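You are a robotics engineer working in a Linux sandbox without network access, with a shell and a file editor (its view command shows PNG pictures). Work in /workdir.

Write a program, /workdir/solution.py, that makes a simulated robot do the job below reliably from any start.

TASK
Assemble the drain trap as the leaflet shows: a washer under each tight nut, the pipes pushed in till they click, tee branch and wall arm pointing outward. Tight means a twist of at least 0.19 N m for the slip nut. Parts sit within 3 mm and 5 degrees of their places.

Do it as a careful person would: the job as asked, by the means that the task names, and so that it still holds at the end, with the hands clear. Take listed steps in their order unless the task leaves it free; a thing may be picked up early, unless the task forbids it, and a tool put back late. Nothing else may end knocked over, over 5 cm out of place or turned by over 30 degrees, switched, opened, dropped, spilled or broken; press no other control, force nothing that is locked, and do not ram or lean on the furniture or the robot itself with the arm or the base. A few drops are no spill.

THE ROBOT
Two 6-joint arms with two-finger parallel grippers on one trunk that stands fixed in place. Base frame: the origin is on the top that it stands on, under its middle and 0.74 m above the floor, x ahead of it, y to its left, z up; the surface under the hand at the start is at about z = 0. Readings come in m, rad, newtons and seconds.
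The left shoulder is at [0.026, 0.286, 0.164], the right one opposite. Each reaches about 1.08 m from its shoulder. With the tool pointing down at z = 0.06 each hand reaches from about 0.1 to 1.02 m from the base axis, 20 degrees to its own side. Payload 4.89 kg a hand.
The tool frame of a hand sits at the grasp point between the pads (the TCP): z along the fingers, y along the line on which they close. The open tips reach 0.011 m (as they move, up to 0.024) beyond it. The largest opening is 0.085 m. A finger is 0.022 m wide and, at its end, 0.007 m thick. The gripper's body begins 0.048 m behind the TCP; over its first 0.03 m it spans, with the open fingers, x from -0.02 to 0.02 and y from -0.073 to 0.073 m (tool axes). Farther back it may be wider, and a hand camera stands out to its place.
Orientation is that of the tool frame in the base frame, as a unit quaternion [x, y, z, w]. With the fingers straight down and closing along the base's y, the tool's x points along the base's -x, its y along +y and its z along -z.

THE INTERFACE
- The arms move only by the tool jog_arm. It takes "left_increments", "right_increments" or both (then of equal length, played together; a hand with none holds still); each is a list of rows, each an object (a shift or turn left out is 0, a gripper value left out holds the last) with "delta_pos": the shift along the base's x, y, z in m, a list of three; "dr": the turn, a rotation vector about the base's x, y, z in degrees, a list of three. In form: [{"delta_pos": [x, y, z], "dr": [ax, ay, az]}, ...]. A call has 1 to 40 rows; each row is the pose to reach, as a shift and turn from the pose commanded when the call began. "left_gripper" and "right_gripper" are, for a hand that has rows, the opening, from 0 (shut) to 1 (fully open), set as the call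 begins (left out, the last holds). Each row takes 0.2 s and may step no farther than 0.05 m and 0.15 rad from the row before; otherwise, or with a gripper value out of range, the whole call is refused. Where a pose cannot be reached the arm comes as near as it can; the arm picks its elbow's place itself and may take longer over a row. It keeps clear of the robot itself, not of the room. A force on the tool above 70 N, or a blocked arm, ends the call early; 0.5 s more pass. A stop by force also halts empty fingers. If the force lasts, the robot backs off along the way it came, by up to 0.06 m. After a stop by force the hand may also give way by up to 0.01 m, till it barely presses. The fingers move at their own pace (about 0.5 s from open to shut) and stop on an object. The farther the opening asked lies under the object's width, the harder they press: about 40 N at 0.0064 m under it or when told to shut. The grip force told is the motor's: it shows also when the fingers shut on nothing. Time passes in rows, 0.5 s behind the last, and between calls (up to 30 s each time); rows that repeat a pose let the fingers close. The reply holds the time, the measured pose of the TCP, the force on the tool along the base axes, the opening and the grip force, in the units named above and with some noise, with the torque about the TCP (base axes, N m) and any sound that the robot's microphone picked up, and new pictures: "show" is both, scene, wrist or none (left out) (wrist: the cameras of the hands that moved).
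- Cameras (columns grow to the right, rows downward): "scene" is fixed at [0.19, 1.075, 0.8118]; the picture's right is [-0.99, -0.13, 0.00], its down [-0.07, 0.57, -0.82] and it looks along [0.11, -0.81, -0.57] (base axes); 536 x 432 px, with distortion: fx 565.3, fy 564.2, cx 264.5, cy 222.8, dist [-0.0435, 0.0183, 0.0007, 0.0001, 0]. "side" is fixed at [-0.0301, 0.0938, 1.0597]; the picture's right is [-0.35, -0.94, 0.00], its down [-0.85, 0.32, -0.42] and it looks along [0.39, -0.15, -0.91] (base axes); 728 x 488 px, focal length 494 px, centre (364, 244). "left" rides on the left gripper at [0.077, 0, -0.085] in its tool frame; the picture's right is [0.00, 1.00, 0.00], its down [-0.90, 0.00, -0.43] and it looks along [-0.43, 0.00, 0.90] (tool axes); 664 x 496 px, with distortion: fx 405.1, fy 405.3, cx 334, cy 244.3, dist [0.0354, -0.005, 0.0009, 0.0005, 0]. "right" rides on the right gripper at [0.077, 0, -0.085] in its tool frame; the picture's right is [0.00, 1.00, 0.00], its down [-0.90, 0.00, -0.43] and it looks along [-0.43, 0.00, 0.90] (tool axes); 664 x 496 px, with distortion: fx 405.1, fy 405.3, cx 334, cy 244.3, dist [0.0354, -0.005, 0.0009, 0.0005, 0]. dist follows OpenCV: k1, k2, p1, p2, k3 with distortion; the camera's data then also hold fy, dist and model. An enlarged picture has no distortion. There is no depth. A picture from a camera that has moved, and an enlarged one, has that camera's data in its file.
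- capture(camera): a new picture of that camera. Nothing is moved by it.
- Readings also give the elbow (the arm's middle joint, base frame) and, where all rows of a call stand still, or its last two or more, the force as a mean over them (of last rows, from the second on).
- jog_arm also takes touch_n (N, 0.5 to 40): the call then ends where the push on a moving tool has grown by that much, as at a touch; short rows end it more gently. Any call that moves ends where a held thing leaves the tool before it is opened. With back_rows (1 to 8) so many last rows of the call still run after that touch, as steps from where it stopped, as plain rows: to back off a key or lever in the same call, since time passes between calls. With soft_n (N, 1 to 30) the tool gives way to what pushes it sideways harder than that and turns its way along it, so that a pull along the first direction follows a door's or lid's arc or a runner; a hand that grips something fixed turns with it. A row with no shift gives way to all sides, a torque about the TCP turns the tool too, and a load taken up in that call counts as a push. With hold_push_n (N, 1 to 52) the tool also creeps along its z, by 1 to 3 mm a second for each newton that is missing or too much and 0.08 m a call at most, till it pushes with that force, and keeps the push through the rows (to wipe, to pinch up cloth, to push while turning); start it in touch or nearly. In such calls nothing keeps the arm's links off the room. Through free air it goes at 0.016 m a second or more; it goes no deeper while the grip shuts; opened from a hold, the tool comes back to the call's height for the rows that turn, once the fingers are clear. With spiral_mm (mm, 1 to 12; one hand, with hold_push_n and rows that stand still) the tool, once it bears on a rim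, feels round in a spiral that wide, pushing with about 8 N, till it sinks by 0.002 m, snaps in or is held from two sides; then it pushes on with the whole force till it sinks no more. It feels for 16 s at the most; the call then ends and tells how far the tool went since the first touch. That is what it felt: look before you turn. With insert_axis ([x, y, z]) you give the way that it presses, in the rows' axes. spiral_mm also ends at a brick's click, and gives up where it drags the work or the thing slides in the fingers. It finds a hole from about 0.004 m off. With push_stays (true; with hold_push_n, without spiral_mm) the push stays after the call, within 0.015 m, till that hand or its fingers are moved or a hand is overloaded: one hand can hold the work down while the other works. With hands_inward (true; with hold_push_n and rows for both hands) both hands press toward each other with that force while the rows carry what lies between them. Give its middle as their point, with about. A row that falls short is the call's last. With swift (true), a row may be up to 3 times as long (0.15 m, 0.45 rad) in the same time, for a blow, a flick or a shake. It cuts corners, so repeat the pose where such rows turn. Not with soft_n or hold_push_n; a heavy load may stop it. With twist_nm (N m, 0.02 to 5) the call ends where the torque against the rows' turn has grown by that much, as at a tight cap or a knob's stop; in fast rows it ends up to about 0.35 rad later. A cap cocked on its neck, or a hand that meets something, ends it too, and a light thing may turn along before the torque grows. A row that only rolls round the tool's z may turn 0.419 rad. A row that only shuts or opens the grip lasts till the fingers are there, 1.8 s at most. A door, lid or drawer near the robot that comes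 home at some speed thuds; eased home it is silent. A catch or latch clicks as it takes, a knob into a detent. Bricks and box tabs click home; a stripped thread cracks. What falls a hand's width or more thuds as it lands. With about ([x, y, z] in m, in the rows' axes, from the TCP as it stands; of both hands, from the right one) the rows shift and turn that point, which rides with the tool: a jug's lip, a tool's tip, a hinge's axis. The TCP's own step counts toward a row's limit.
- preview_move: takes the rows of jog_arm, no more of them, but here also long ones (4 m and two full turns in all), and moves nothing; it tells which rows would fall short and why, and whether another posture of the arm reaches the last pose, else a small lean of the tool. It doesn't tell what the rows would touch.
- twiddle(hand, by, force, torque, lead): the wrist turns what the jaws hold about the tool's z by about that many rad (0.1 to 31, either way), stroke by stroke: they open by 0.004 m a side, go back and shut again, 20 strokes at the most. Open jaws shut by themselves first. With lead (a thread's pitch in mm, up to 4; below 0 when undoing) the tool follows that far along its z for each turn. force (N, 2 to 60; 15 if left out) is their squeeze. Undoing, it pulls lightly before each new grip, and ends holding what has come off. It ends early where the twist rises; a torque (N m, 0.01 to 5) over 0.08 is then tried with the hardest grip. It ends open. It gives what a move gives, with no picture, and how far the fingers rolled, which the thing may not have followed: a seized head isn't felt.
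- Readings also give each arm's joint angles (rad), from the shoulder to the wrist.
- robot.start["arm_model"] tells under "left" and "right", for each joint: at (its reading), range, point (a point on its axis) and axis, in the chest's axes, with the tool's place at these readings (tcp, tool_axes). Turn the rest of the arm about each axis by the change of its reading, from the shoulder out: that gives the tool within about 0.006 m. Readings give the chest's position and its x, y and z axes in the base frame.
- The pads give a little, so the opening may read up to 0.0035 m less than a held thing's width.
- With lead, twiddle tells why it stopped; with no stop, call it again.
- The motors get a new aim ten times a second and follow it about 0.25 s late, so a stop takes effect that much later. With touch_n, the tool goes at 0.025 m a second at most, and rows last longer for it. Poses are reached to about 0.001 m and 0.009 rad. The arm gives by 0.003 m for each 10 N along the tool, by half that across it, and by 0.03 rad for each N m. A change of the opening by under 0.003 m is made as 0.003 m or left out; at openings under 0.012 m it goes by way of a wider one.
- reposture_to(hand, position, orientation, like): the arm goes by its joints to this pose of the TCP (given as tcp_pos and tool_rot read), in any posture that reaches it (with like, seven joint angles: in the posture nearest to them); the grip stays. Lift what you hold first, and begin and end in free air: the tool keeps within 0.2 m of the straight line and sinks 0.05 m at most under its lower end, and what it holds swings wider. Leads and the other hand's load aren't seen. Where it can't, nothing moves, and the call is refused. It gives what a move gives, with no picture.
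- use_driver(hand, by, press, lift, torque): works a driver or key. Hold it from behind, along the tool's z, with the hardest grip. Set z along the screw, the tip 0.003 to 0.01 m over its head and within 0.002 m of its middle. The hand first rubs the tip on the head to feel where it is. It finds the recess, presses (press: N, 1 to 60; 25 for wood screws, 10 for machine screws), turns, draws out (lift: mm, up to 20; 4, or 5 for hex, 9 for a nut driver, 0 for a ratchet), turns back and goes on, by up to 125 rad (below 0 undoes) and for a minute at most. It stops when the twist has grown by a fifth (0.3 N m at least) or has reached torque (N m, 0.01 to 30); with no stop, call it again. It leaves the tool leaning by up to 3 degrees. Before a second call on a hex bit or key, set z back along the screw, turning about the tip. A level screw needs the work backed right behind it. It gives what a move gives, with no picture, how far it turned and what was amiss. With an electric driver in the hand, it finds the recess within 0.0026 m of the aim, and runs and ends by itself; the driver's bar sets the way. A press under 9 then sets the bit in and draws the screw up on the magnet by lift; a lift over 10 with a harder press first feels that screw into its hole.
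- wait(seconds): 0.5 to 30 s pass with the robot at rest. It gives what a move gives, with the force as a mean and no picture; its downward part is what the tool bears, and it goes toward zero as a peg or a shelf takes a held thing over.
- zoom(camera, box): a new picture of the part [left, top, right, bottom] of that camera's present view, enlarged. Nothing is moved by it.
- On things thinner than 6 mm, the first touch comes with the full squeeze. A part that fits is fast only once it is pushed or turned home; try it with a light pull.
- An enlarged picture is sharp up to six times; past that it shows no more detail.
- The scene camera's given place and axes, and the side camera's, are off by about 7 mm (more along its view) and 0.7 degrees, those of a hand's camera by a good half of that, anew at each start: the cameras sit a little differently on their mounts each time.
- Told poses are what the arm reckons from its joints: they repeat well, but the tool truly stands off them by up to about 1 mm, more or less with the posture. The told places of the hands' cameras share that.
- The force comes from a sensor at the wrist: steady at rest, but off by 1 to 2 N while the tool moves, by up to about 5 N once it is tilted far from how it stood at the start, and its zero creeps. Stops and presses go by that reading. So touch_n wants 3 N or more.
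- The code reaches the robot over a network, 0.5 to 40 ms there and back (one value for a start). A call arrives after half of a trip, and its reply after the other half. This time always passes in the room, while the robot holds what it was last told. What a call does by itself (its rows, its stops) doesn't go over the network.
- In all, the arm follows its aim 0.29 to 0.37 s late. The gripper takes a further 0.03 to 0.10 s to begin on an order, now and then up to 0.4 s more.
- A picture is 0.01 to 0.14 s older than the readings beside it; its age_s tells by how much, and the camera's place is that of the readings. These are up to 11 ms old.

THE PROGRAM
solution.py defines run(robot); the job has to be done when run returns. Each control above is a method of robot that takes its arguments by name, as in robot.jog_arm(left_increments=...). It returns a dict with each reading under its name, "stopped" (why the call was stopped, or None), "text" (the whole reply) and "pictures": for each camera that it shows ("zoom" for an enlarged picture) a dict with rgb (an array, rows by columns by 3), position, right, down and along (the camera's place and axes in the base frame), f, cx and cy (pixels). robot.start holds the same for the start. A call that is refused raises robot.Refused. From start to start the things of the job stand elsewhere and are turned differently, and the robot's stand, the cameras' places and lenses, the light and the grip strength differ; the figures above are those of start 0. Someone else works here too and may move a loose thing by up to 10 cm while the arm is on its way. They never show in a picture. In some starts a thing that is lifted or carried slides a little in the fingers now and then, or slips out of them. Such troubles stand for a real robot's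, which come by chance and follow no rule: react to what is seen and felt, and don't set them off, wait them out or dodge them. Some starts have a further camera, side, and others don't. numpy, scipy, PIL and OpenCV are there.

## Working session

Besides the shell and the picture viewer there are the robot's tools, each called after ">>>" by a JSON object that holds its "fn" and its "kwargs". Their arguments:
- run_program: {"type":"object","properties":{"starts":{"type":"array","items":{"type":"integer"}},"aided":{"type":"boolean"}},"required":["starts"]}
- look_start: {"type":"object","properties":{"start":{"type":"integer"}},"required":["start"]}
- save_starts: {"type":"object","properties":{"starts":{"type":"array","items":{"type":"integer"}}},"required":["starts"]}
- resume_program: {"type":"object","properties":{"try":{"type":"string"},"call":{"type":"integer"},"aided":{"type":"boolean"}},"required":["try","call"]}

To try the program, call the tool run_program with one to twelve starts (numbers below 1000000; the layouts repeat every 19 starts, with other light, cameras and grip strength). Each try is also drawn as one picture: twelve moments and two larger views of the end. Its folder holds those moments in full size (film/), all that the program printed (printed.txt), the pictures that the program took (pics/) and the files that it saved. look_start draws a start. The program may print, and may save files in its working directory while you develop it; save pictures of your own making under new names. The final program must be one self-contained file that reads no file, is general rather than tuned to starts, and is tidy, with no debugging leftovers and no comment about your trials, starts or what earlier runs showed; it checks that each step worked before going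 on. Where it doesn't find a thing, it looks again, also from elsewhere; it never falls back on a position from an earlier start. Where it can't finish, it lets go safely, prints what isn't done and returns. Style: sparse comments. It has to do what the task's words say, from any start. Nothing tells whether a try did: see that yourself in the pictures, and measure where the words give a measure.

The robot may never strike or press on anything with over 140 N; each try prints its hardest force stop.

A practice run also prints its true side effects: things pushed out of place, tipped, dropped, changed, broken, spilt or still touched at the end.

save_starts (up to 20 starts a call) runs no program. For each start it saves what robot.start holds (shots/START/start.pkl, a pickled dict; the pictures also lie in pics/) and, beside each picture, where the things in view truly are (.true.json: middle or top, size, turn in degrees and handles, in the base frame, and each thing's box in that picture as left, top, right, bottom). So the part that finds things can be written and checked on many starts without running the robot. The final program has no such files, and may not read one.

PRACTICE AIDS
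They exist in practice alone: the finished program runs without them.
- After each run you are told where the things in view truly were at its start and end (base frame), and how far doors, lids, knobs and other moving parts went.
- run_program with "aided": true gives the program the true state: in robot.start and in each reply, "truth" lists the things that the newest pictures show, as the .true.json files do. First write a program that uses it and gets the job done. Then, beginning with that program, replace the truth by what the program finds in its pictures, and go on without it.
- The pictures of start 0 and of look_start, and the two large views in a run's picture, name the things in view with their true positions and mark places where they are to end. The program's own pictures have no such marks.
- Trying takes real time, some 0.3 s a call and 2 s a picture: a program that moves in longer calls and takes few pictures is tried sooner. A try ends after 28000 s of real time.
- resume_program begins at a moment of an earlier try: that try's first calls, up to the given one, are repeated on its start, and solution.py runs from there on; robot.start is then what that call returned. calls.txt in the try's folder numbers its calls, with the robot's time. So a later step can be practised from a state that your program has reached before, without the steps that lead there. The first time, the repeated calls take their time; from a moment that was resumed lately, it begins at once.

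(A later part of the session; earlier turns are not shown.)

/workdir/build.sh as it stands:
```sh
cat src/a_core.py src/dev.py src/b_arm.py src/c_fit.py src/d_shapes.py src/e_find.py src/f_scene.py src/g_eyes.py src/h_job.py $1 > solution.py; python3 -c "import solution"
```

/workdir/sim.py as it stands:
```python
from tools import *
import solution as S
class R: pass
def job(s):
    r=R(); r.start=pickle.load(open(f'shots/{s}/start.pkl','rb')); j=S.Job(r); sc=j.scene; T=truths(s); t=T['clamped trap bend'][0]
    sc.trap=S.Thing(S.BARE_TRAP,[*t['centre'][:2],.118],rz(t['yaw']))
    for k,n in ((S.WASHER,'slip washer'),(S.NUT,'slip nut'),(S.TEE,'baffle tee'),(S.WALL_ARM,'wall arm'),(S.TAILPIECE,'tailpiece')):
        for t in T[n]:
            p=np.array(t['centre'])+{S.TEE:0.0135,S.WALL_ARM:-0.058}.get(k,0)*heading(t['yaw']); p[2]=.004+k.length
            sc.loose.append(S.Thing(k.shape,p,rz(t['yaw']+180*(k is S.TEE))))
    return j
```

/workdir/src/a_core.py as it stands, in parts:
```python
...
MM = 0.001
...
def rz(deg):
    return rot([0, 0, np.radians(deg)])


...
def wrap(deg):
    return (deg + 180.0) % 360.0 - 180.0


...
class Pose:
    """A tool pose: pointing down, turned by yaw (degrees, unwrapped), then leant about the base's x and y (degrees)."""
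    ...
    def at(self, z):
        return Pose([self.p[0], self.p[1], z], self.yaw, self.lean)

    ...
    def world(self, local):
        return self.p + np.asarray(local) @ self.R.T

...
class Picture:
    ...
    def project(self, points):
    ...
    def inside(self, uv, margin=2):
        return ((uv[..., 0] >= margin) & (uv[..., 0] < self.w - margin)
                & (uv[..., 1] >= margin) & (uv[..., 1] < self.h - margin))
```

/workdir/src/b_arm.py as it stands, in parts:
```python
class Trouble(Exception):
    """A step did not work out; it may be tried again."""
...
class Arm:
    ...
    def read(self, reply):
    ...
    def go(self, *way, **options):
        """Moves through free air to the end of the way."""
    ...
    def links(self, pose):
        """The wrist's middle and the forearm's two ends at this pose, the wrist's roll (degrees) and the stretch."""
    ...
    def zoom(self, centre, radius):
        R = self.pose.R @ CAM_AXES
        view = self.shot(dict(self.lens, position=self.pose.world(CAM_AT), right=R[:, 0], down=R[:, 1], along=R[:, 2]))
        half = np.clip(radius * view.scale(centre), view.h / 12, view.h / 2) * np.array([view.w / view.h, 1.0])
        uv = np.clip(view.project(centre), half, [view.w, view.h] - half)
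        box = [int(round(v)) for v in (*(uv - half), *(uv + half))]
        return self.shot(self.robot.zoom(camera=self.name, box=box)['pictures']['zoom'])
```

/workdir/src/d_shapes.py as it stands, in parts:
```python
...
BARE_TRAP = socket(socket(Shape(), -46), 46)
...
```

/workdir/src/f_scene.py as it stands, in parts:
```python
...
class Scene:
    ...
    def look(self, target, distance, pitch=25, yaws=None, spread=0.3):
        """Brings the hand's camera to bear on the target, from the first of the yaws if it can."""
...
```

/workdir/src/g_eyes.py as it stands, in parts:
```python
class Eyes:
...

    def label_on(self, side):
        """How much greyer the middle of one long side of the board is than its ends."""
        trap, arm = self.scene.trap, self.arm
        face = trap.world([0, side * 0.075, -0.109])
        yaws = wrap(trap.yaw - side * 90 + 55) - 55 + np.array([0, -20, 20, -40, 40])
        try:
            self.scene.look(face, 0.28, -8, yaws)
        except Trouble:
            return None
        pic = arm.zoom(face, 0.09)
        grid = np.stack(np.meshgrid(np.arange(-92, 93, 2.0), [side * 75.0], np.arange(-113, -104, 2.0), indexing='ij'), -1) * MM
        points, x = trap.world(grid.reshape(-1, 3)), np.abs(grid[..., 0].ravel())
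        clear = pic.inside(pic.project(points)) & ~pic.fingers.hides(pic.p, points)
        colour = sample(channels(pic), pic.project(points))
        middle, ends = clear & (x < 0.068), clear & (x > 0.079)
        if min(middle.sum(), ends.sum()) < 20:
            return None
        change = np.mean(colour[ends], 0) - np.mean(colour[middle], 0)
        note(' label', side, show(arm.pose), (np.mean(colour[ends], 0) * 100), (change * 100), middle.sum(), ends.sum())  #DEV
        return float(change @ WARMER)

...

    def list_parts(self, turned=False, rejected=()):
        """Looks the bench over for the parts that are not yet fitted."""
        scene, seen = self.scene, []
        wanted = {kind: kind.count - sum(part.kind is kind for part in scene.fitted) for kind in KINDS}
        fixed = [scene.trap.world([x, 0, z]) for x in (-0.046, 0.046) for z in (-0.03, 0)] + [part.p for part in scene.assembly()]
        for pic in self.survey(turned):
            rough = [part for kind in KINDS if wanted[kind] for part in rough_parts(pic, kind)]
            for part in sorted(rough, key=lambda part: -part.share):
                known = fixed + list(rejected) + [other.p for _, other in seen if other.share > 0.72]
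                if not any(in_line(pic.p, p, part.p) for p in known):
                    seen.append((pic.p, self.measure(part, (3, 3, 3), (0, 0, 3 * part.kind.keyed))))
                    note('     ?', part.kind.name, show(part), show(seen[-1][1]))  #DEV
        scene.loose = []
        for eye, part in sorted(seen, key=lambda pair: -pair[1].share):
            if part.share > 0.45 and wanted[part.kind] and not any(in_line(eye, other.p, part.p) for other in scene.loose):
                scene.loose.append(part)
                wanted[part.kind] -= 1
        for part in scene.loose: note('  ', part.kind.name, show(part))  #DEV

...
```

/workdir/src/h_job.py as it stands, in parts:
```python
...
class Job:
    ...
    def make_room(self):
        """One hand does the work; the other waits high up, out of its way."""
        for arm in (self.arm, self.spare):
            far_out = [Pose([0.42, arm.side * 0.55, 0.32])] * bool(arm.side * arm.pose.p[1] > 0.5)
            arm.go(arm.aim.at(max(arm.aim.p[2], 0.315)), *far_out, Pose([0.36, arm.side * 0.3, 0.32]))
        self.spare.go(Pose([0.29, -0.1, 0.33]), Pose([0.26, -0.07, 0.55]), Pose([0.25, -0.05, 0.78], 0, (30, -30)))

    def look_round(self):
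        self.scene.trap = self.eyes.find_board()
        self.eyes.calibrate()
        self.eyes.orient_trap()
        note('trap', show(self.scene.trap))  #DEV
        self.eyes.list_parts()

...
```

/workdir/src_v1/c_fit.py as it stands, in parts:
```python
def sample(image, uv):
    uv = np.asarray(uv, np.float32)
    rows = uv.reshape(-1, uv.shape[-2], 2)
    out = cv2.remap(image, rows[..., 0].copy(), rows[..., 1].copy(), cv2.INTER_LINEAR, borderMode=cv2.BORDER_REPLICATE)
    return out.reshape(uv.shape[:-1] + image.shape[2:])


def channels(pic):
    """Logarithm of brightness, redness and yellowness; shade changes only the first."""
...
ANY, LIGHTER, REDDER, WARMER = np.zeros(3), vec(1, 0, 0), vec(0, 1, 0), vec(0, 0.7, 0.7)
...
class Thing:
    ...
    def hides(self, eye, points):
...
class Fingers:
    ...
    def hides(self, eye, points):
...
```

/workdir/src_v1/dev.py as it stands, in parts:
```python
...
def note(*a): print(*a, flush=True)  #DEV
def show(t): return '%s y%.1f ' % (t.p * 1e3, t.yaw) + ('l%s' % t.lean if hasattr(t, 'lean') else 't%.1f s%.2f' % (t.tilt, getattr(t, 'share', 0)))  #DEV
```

```bash
cd /workdir && cat > t12.py <<'EOF'
from sim import *
j=job(2)
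def L(a,p,yaw=0,lean=(0,0)):
    w,e,el,roll,st=a.links(S.Pose(p,yaw,lean)); print(np.array(p)*1e3,'wrist',w*1e3,'end',e*1e3,'elbow',el*1e3,'st %.3f'%st)
np.set_printoptions(precision=0)
W=np.array([[.34,-.717,.326],[.46,-.3,.32],[.46,-.15,.32],[.29,0.02,.32],[.25,-.02,.55]])
for a,b in zip(W,W[1:]):
    for t in (0,.33,.66): L(j.spare,a+t*(b-a))
L(j.spare,W[-1])
EOF
python3 t12.py
python3 - <<'EOF'
s=open('/workdir/src/h_job.py').read()
a=s.index("        for arm in (self.arm, self.spare):"); b=s.index("    def look_round")
s=s[:a]+'''        for arm in (self.arm, self.spare):
            arm.go(arm.aim.at(max(arm.aim.p[2], 0.315)), Pose([0.46, arm.side * 0.3, 0.32]))
        self.spare.go(Pose([0.46, -0.15, 0.32]), Pose([0.29, 0.02, 0.32]), Pose([0.25, -0.02, 0.55]), Pose([0.25, -0.05, 0.78], 0, (30, -30)))

'''+s[b:]
open('/workdir/src/h_job.py','w').write(s)
EOF
bash build.sh; for s in 12 13; do echo; grep -E "TROUBLE|  ! |  no |spiral|hidden|label|\?|^   [a-z]|board found" runs/021_start$s/printed.txt | cut -c1-170; done
```

```text
[ 340. -717.  326.] wrist [ 340. -717.  568.] end [ 177. -681.  568.] elbow [  16. -323.  575.] st 0.495
[ 380. -579.  324.] wrist [ 380. -579.  566.] end [ 213. -593.  566.] elbow [ -47. -300.  557.] st 0.464
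[ 419. -442.  322.] wrist [ 419. -442.  564.] end [ 272. -520.  564.] elbow [ -83. -353.  558.] st 0.464
[ 460. -300.  320.] wrist [ 460. -300.  562.] end [ 355. -430.  562.] elbow [ -36. -417.  578.] st 0.496
[ 460. -250.  320.] wrist [ 460. -250.  562.] end [ 372. -393.  562.] elbow [ -18. -427.  582.] st 0.507
[ 460. -201.  320.] wrist [ 460. -201.  562.] end [ 389. -352.  562.] elbow [   6. -431.  585.] st 0.521
[ 460. -150.  320.] wrist [ 460. -150.  562.] end [ 406. -308.  562.] elbow [  34. -429.  588.] st 0.539
[404. -94. 320.] wrist [404. -94. 562.] end [ 376. -259.  562.] elbow [  27. -437.  587.] st 0.533
[348. -38. 320.] wrist [348. -38. 562.] end [ 348. -205.  562.] elbow [  35. -439.  588.] st 0.536
[290.  20. 320.] wrist [290.  20. 562.] end [ 319. -145.  562.] elbow [  51. -430.  589.] st 0.549
[277.   7. 396.] wrist [277.   7. 638.] end [ 306. -158.  638.] elbow [  40. -441.  588.] st 0.595
[264.  -6. 472.] wrist [264.  -6. 714.] end [ 293. -171.  714.] elbow [  39. -442.  588.] st 0.647
[250. -20. 550.] wrist [250. -20. 792.] end [ 280. -185.  792.] elbow [  51. -430.  589.] st 0.706

 board found [169.  -59.8 118. ] y60.1 t0.0 s0.60
 label -1 [ 301.3 -111.4  169.7] y-190.0 l[1.6 7.7] [390.9  15.7  25.3] [-20.9  15.1  19.2] 335 70
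  no [-48.3  64.3 158.5] y-30.0 l[-16.5 -28.6] cost 3.5 left hand would fall short: row 13, 14, 15, 16, 17 (row 13: the arm would meet the robot's body; short by 0.018 m 
 label 1 [ -8.6 111.5 159. ] y-50.0 l[-25.4 -21.1] [413.8   6.6   6.7] [ -6.5  -9.1 -19.2] 335 70
     ? washer [176.5 132.8  13.1] y0.0 t0.0 s0.85 [177.2 133.7  13.7] y0.0 t0.0 s0.95
     ? tee [272.3 222.9 113.9] y88.5 t0.0 s0.84 [272.4 223.3 114.9] y88.5 t0.0 s0.91
     ? slip nut [280.7 107.9  23.5] y0.0 t0.0 s0.62 [281.7 106.5  18.3] y0.0 t0.0 s0.66
     ? tailpiece [269.6 134.1  92.2] y-0.0 t0.0 s0.59 [270.1 133.4  90.1] y-0.0 t0.0 s1.00
     ? washer [177.7 205.3  11.1] y0.0 t0.0 s0.57 [179.  205.8  13.4] y0.0 t0.0 s0.88
     ? washer [180.5 276.8  14.8] y-0.0 t0.0 s0.53 [181.1 277.7  15.1] y-0.0 t0.0 s0.84
     ? slip nut [ 187.4 -278.3   17.7] y-0.0 t0.0 s0.51 [ 187.7 -276.4   20.6] y-0.0 t0.0 s0.82
     ? wall arm [321.8  56.   94.3] y88.6 t0.0 s0.42 [321.1  58.8  94.9] y88.5 t0.0 s0.39
     ? wall arm [ 281.5 -341.1   94.1] y94.9 t0.0 s0.36 [ 282.  -340.9   94.1] y95.2 t0.0 s0.24
     ? wall arm [ 278.5 -248.7   94. ] y-88.4 t0.0 s0.34 [ 279.3 -247.8   93.8] y-88.6 t0.0 s0.24
     ? wall arm [326.1 193.   94.9] y-92.7 t0.0 s0.31 [324.8 193.3  94.4] y-91.6 t0.0 s0.31
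     ? wall arm [ 284.7 -273.    96.2] y-84.4 t0.0 s0.99 [ 285.1 -272.8   95.5] y-84.4 t0.0 s1.00
     ? slip nut [ 206.  -430.8   24.3] y-0.0 t0.0 s0.64 [ 206.3 -431.2   22.8] y-0.0 t0.0 s0.90
     ? slip nut [ 198.2 -352.2   24.2] y-0.0 t0.0 s0.61 [ 198.5 -352.3   22.5] y-0.0 t0.0 s0.93
     ? wall arm [ 293.9 -369.5   97.7] y95.4 t0.0 s0.47 [ 293.8 -366.9   97.2] y95.4 t0.0 s0.40
     ? wall arm [ 293.9 -369.5   97.7] y95.4 t0.0 s0.47 [ 293.7 -366.9   97.3] y95.4 t0.0 s0.42
   tailpiece [270.1 133.4  90.1] y-0.0 t0.0 s1.00
   wall arm [ 285.1 -272.8   95.5] y-84.4 t0.0 s1.00
   washer [177.2 133.7  13.7] y0.0 t0.0 s0.95
   slip nut [ 198.5 -352.3   22.5] y-0.0 t0.0 s0.93
   tee [272.4 223.3 114.9] y88.5 t0.0 s0.91
   slip nut [ 206.3 -431.2   22.8] y-0.0 t0.0 s0.90
   washer [179.  205.8  13.4] y0.0 t0.0 s0.88
   washer [181.1 277.7  15.1] y-0.0 t0.0 s0.84
   slip nut [ 187.7 -276.4   20.6] y-0.0 t0.0 s0.82
  ! t400 snap |  [ 147.9 -102.5  204.1] y14.4 l[-0.6  0.2]
hidden ['tailpiece']
  ! t481 snap |  [193.1 -24.3 170.8] y60.1 l[-0.2  0.1]
  ! t679 snap |  [ 147.9 -101.2  270.6] y-59.9 l[-0.5 -0.1]

 board found [216.  -75.9 118. ] y166.7 t0.0 s0.91
 label -1 [250.2  58.2 169.8] y-103.3 l[-7.7  2. ] [388.3  15.4  33. ] [ 3.7  0.3 -0.4] 335 70
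 label 1 [ 184.5 -216.7  169.3] y76.7 l[ 8.  -1.7] [358.5  15.3  32.8] [-21.   16.4  22.1] 335 70
     ? washer [210.9 134.7  13.5] y0.0 t0.0 s0.82 [211.4 135.5  13.5] y0.0 t0.0 s0.95
     ? tee [299.1 232.5 113. ] y93.0 t0.0 s0.76 [298.9 232.7 114.6] y93.2 t0.0 s0.91
     ? slip nut [322.8 119.4  24.6] y0.0 t0.0 s0.58 [324.  118.5  20.3] y0.0 t0.0 s0.58
     ? tailpiece [303.5 142.3  88.8] y-0.0 t0.0 s0.56 [304.1 142.8  89.4] y-0.0 t0.0 s0.99
     ? washer [207.9 206.5  12.1] y0.0 t0.0 s0.50 [207.4 207.6  14.3] y0.0 t0.0 s0.89
     ? washer [202.4 278.7  13.8] y-0.0 t0.0 s0.50 [203.4 279.4  14.6] y-0.0 t0.0 s0.88
     ? slip nut [ 195.8 -269.6   24.9] y0.0 t0.0 s0.53 [ 196.1 -270.8   22.5] y0.0 t0.0 s0.77
     ? wall arm [ 287.6 -338.5   94.1] y95.1 t0.0 s0.31 [ 287.8 -338.3   94.1] y95.4 t0.0 s0.14
     ? wall arm [ 290.1 -271.    95.8] y-85.6 t0.0 s0.97 [ 290.6 -270.8   95.1] y-85.6 t0.0 s0.96
     ? slip nut [ 208.2 -427.1   23.7] y-0.0 t0.0 s0.65 [ 208.4 -427.5   22.2] y-0.0 t0.0 s0.93
     ? slip nut [ 202.1 -348.2   24.1] y-0.0 t0.0 s0.62 [ 202.3 -348.3   22. ] y-0.0 t0.0 s0.94
     ? wall arm [ 298.7 -365.7   95.6] y96.0 t0.0 s0.54 [ 298.6 -364.    95.8] y95.7 t0.0 s0.34
   tailpiece [304.1 142.8  89.4] y-0.0 t0.0 s0.99
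   wall arm [ 290.6 -270.8   95.1] y-85.6 t0.0 s0.96
   washer [211.4 135.5  13.5] y0.0 t0.0 s0.95
   slip nut [ 202.3 -348.3   22. ] y-0.0 t0.0 s0.94
   slip nut [ 208.4 -427.5   22.2] y-0.0 t0.0 s0.93
   tee [298.9 232.7 114.6] y93.2 t0.0 s0.91
   washer [207.4 207.6  14.3] y0.0 t0.0 s0.89
   washer [203.4 279.4  14.6] y-0.0 t0.0 s0.88
   slip nut [ 196.1 -270.8   22.5] y0.0 t0.0 s0.77
  ! t410 snap |  [171.7 -68.4 204.3] y31.0 l[0.5 0.4]
hidden []
  ! t460 snap |  [259.7 -89.3 169.8] y-13.6 l[-0.3 -1.5]
  ! t651 snap |  [171.7 -66.3 271. ] y-60.3 l[ 0.2 -0.8]
```

```bash
cd /workdir && python3 - <<'EOF'
s=open('src/g_eyes.py').read()
a=s.index("    def label_on"); b=s.index("    def list_parts")
s=s[:a]+'''    def label_on(self, side, turn):
        """Whether a grey label covers the middle of this long side of the wooden board; None if the view does not tell."""
        trap, arm = self.scene.trap, self.arm
        face = trap.world([0, side * 0.075, -0.109])
        try:
            self.scene.look(face, 0.28, -8, wrap(trap.yaw - side * 90 + 55) - 55 + turn + np.array([0, -20, 20, -40, 40]))
        except Trouble:
            return None
        pic, warmth = arm.zoom(face, 0.09), []
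        xs, zs = np.arange(-92, 93, 2.0), np.arange(-113, -104, 2.0)
        for grid in ((xs, [60 * side, 68 * side], [-100]), (xs[abs(xs) > 79], [75 * side], zs), (xs[abs(xs) < 68], [75 * side], zs)):
            points = trap.world(np.stack(np.meshgrid(*grid), -1).reshape(-1, 3) * MM)
            clear = pic.inside(pic.project(points)) & ~pic.fingers.hides(pic.p, points)
            if clear.sum() < 20:
                return None
            warmth.append(np.median(sample(channels(pic), pic.project(points[clear])) @ WARMER))
        top, ends, middle = warmth
        note(' label', side, show(arm.pose), np.array(warmth) * 100)  #DEV
        if abs(top - ends) < 0.1 and (ends - middle > 0.15 or abs(ends - middle) < 0.07):
            return bool(ends - middle > 0.15)
        return None

    def orient_trap(self):
        """Seen from the board's label, socket A is the left one."""
        trap = self.scene.trap
        far = 1 if trap.R[0, 1] > 0 else -1
        for side, turn in ((far, 0), (-far, 0), (far, 30), (-far, -30)):
            labelled = self.label_on(side, turn)
            if labelled is not None:
                self.scene.trap = Thing(BARE_TRAP, trap.p, rz(trap.yaw + 180 * (labelled == (side > 0))))
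                return
        raise Trouble('the label of the board is not to be seen')

'''+s[b:]
s=s.replace("if other.share > 0.72]","if other.share > (0.75 if other.kind is part.kind else 0.88)]")
open('src/g_eyes.py','w').write(s)
EOF
bash build.sh
```

```text
(no output)
```

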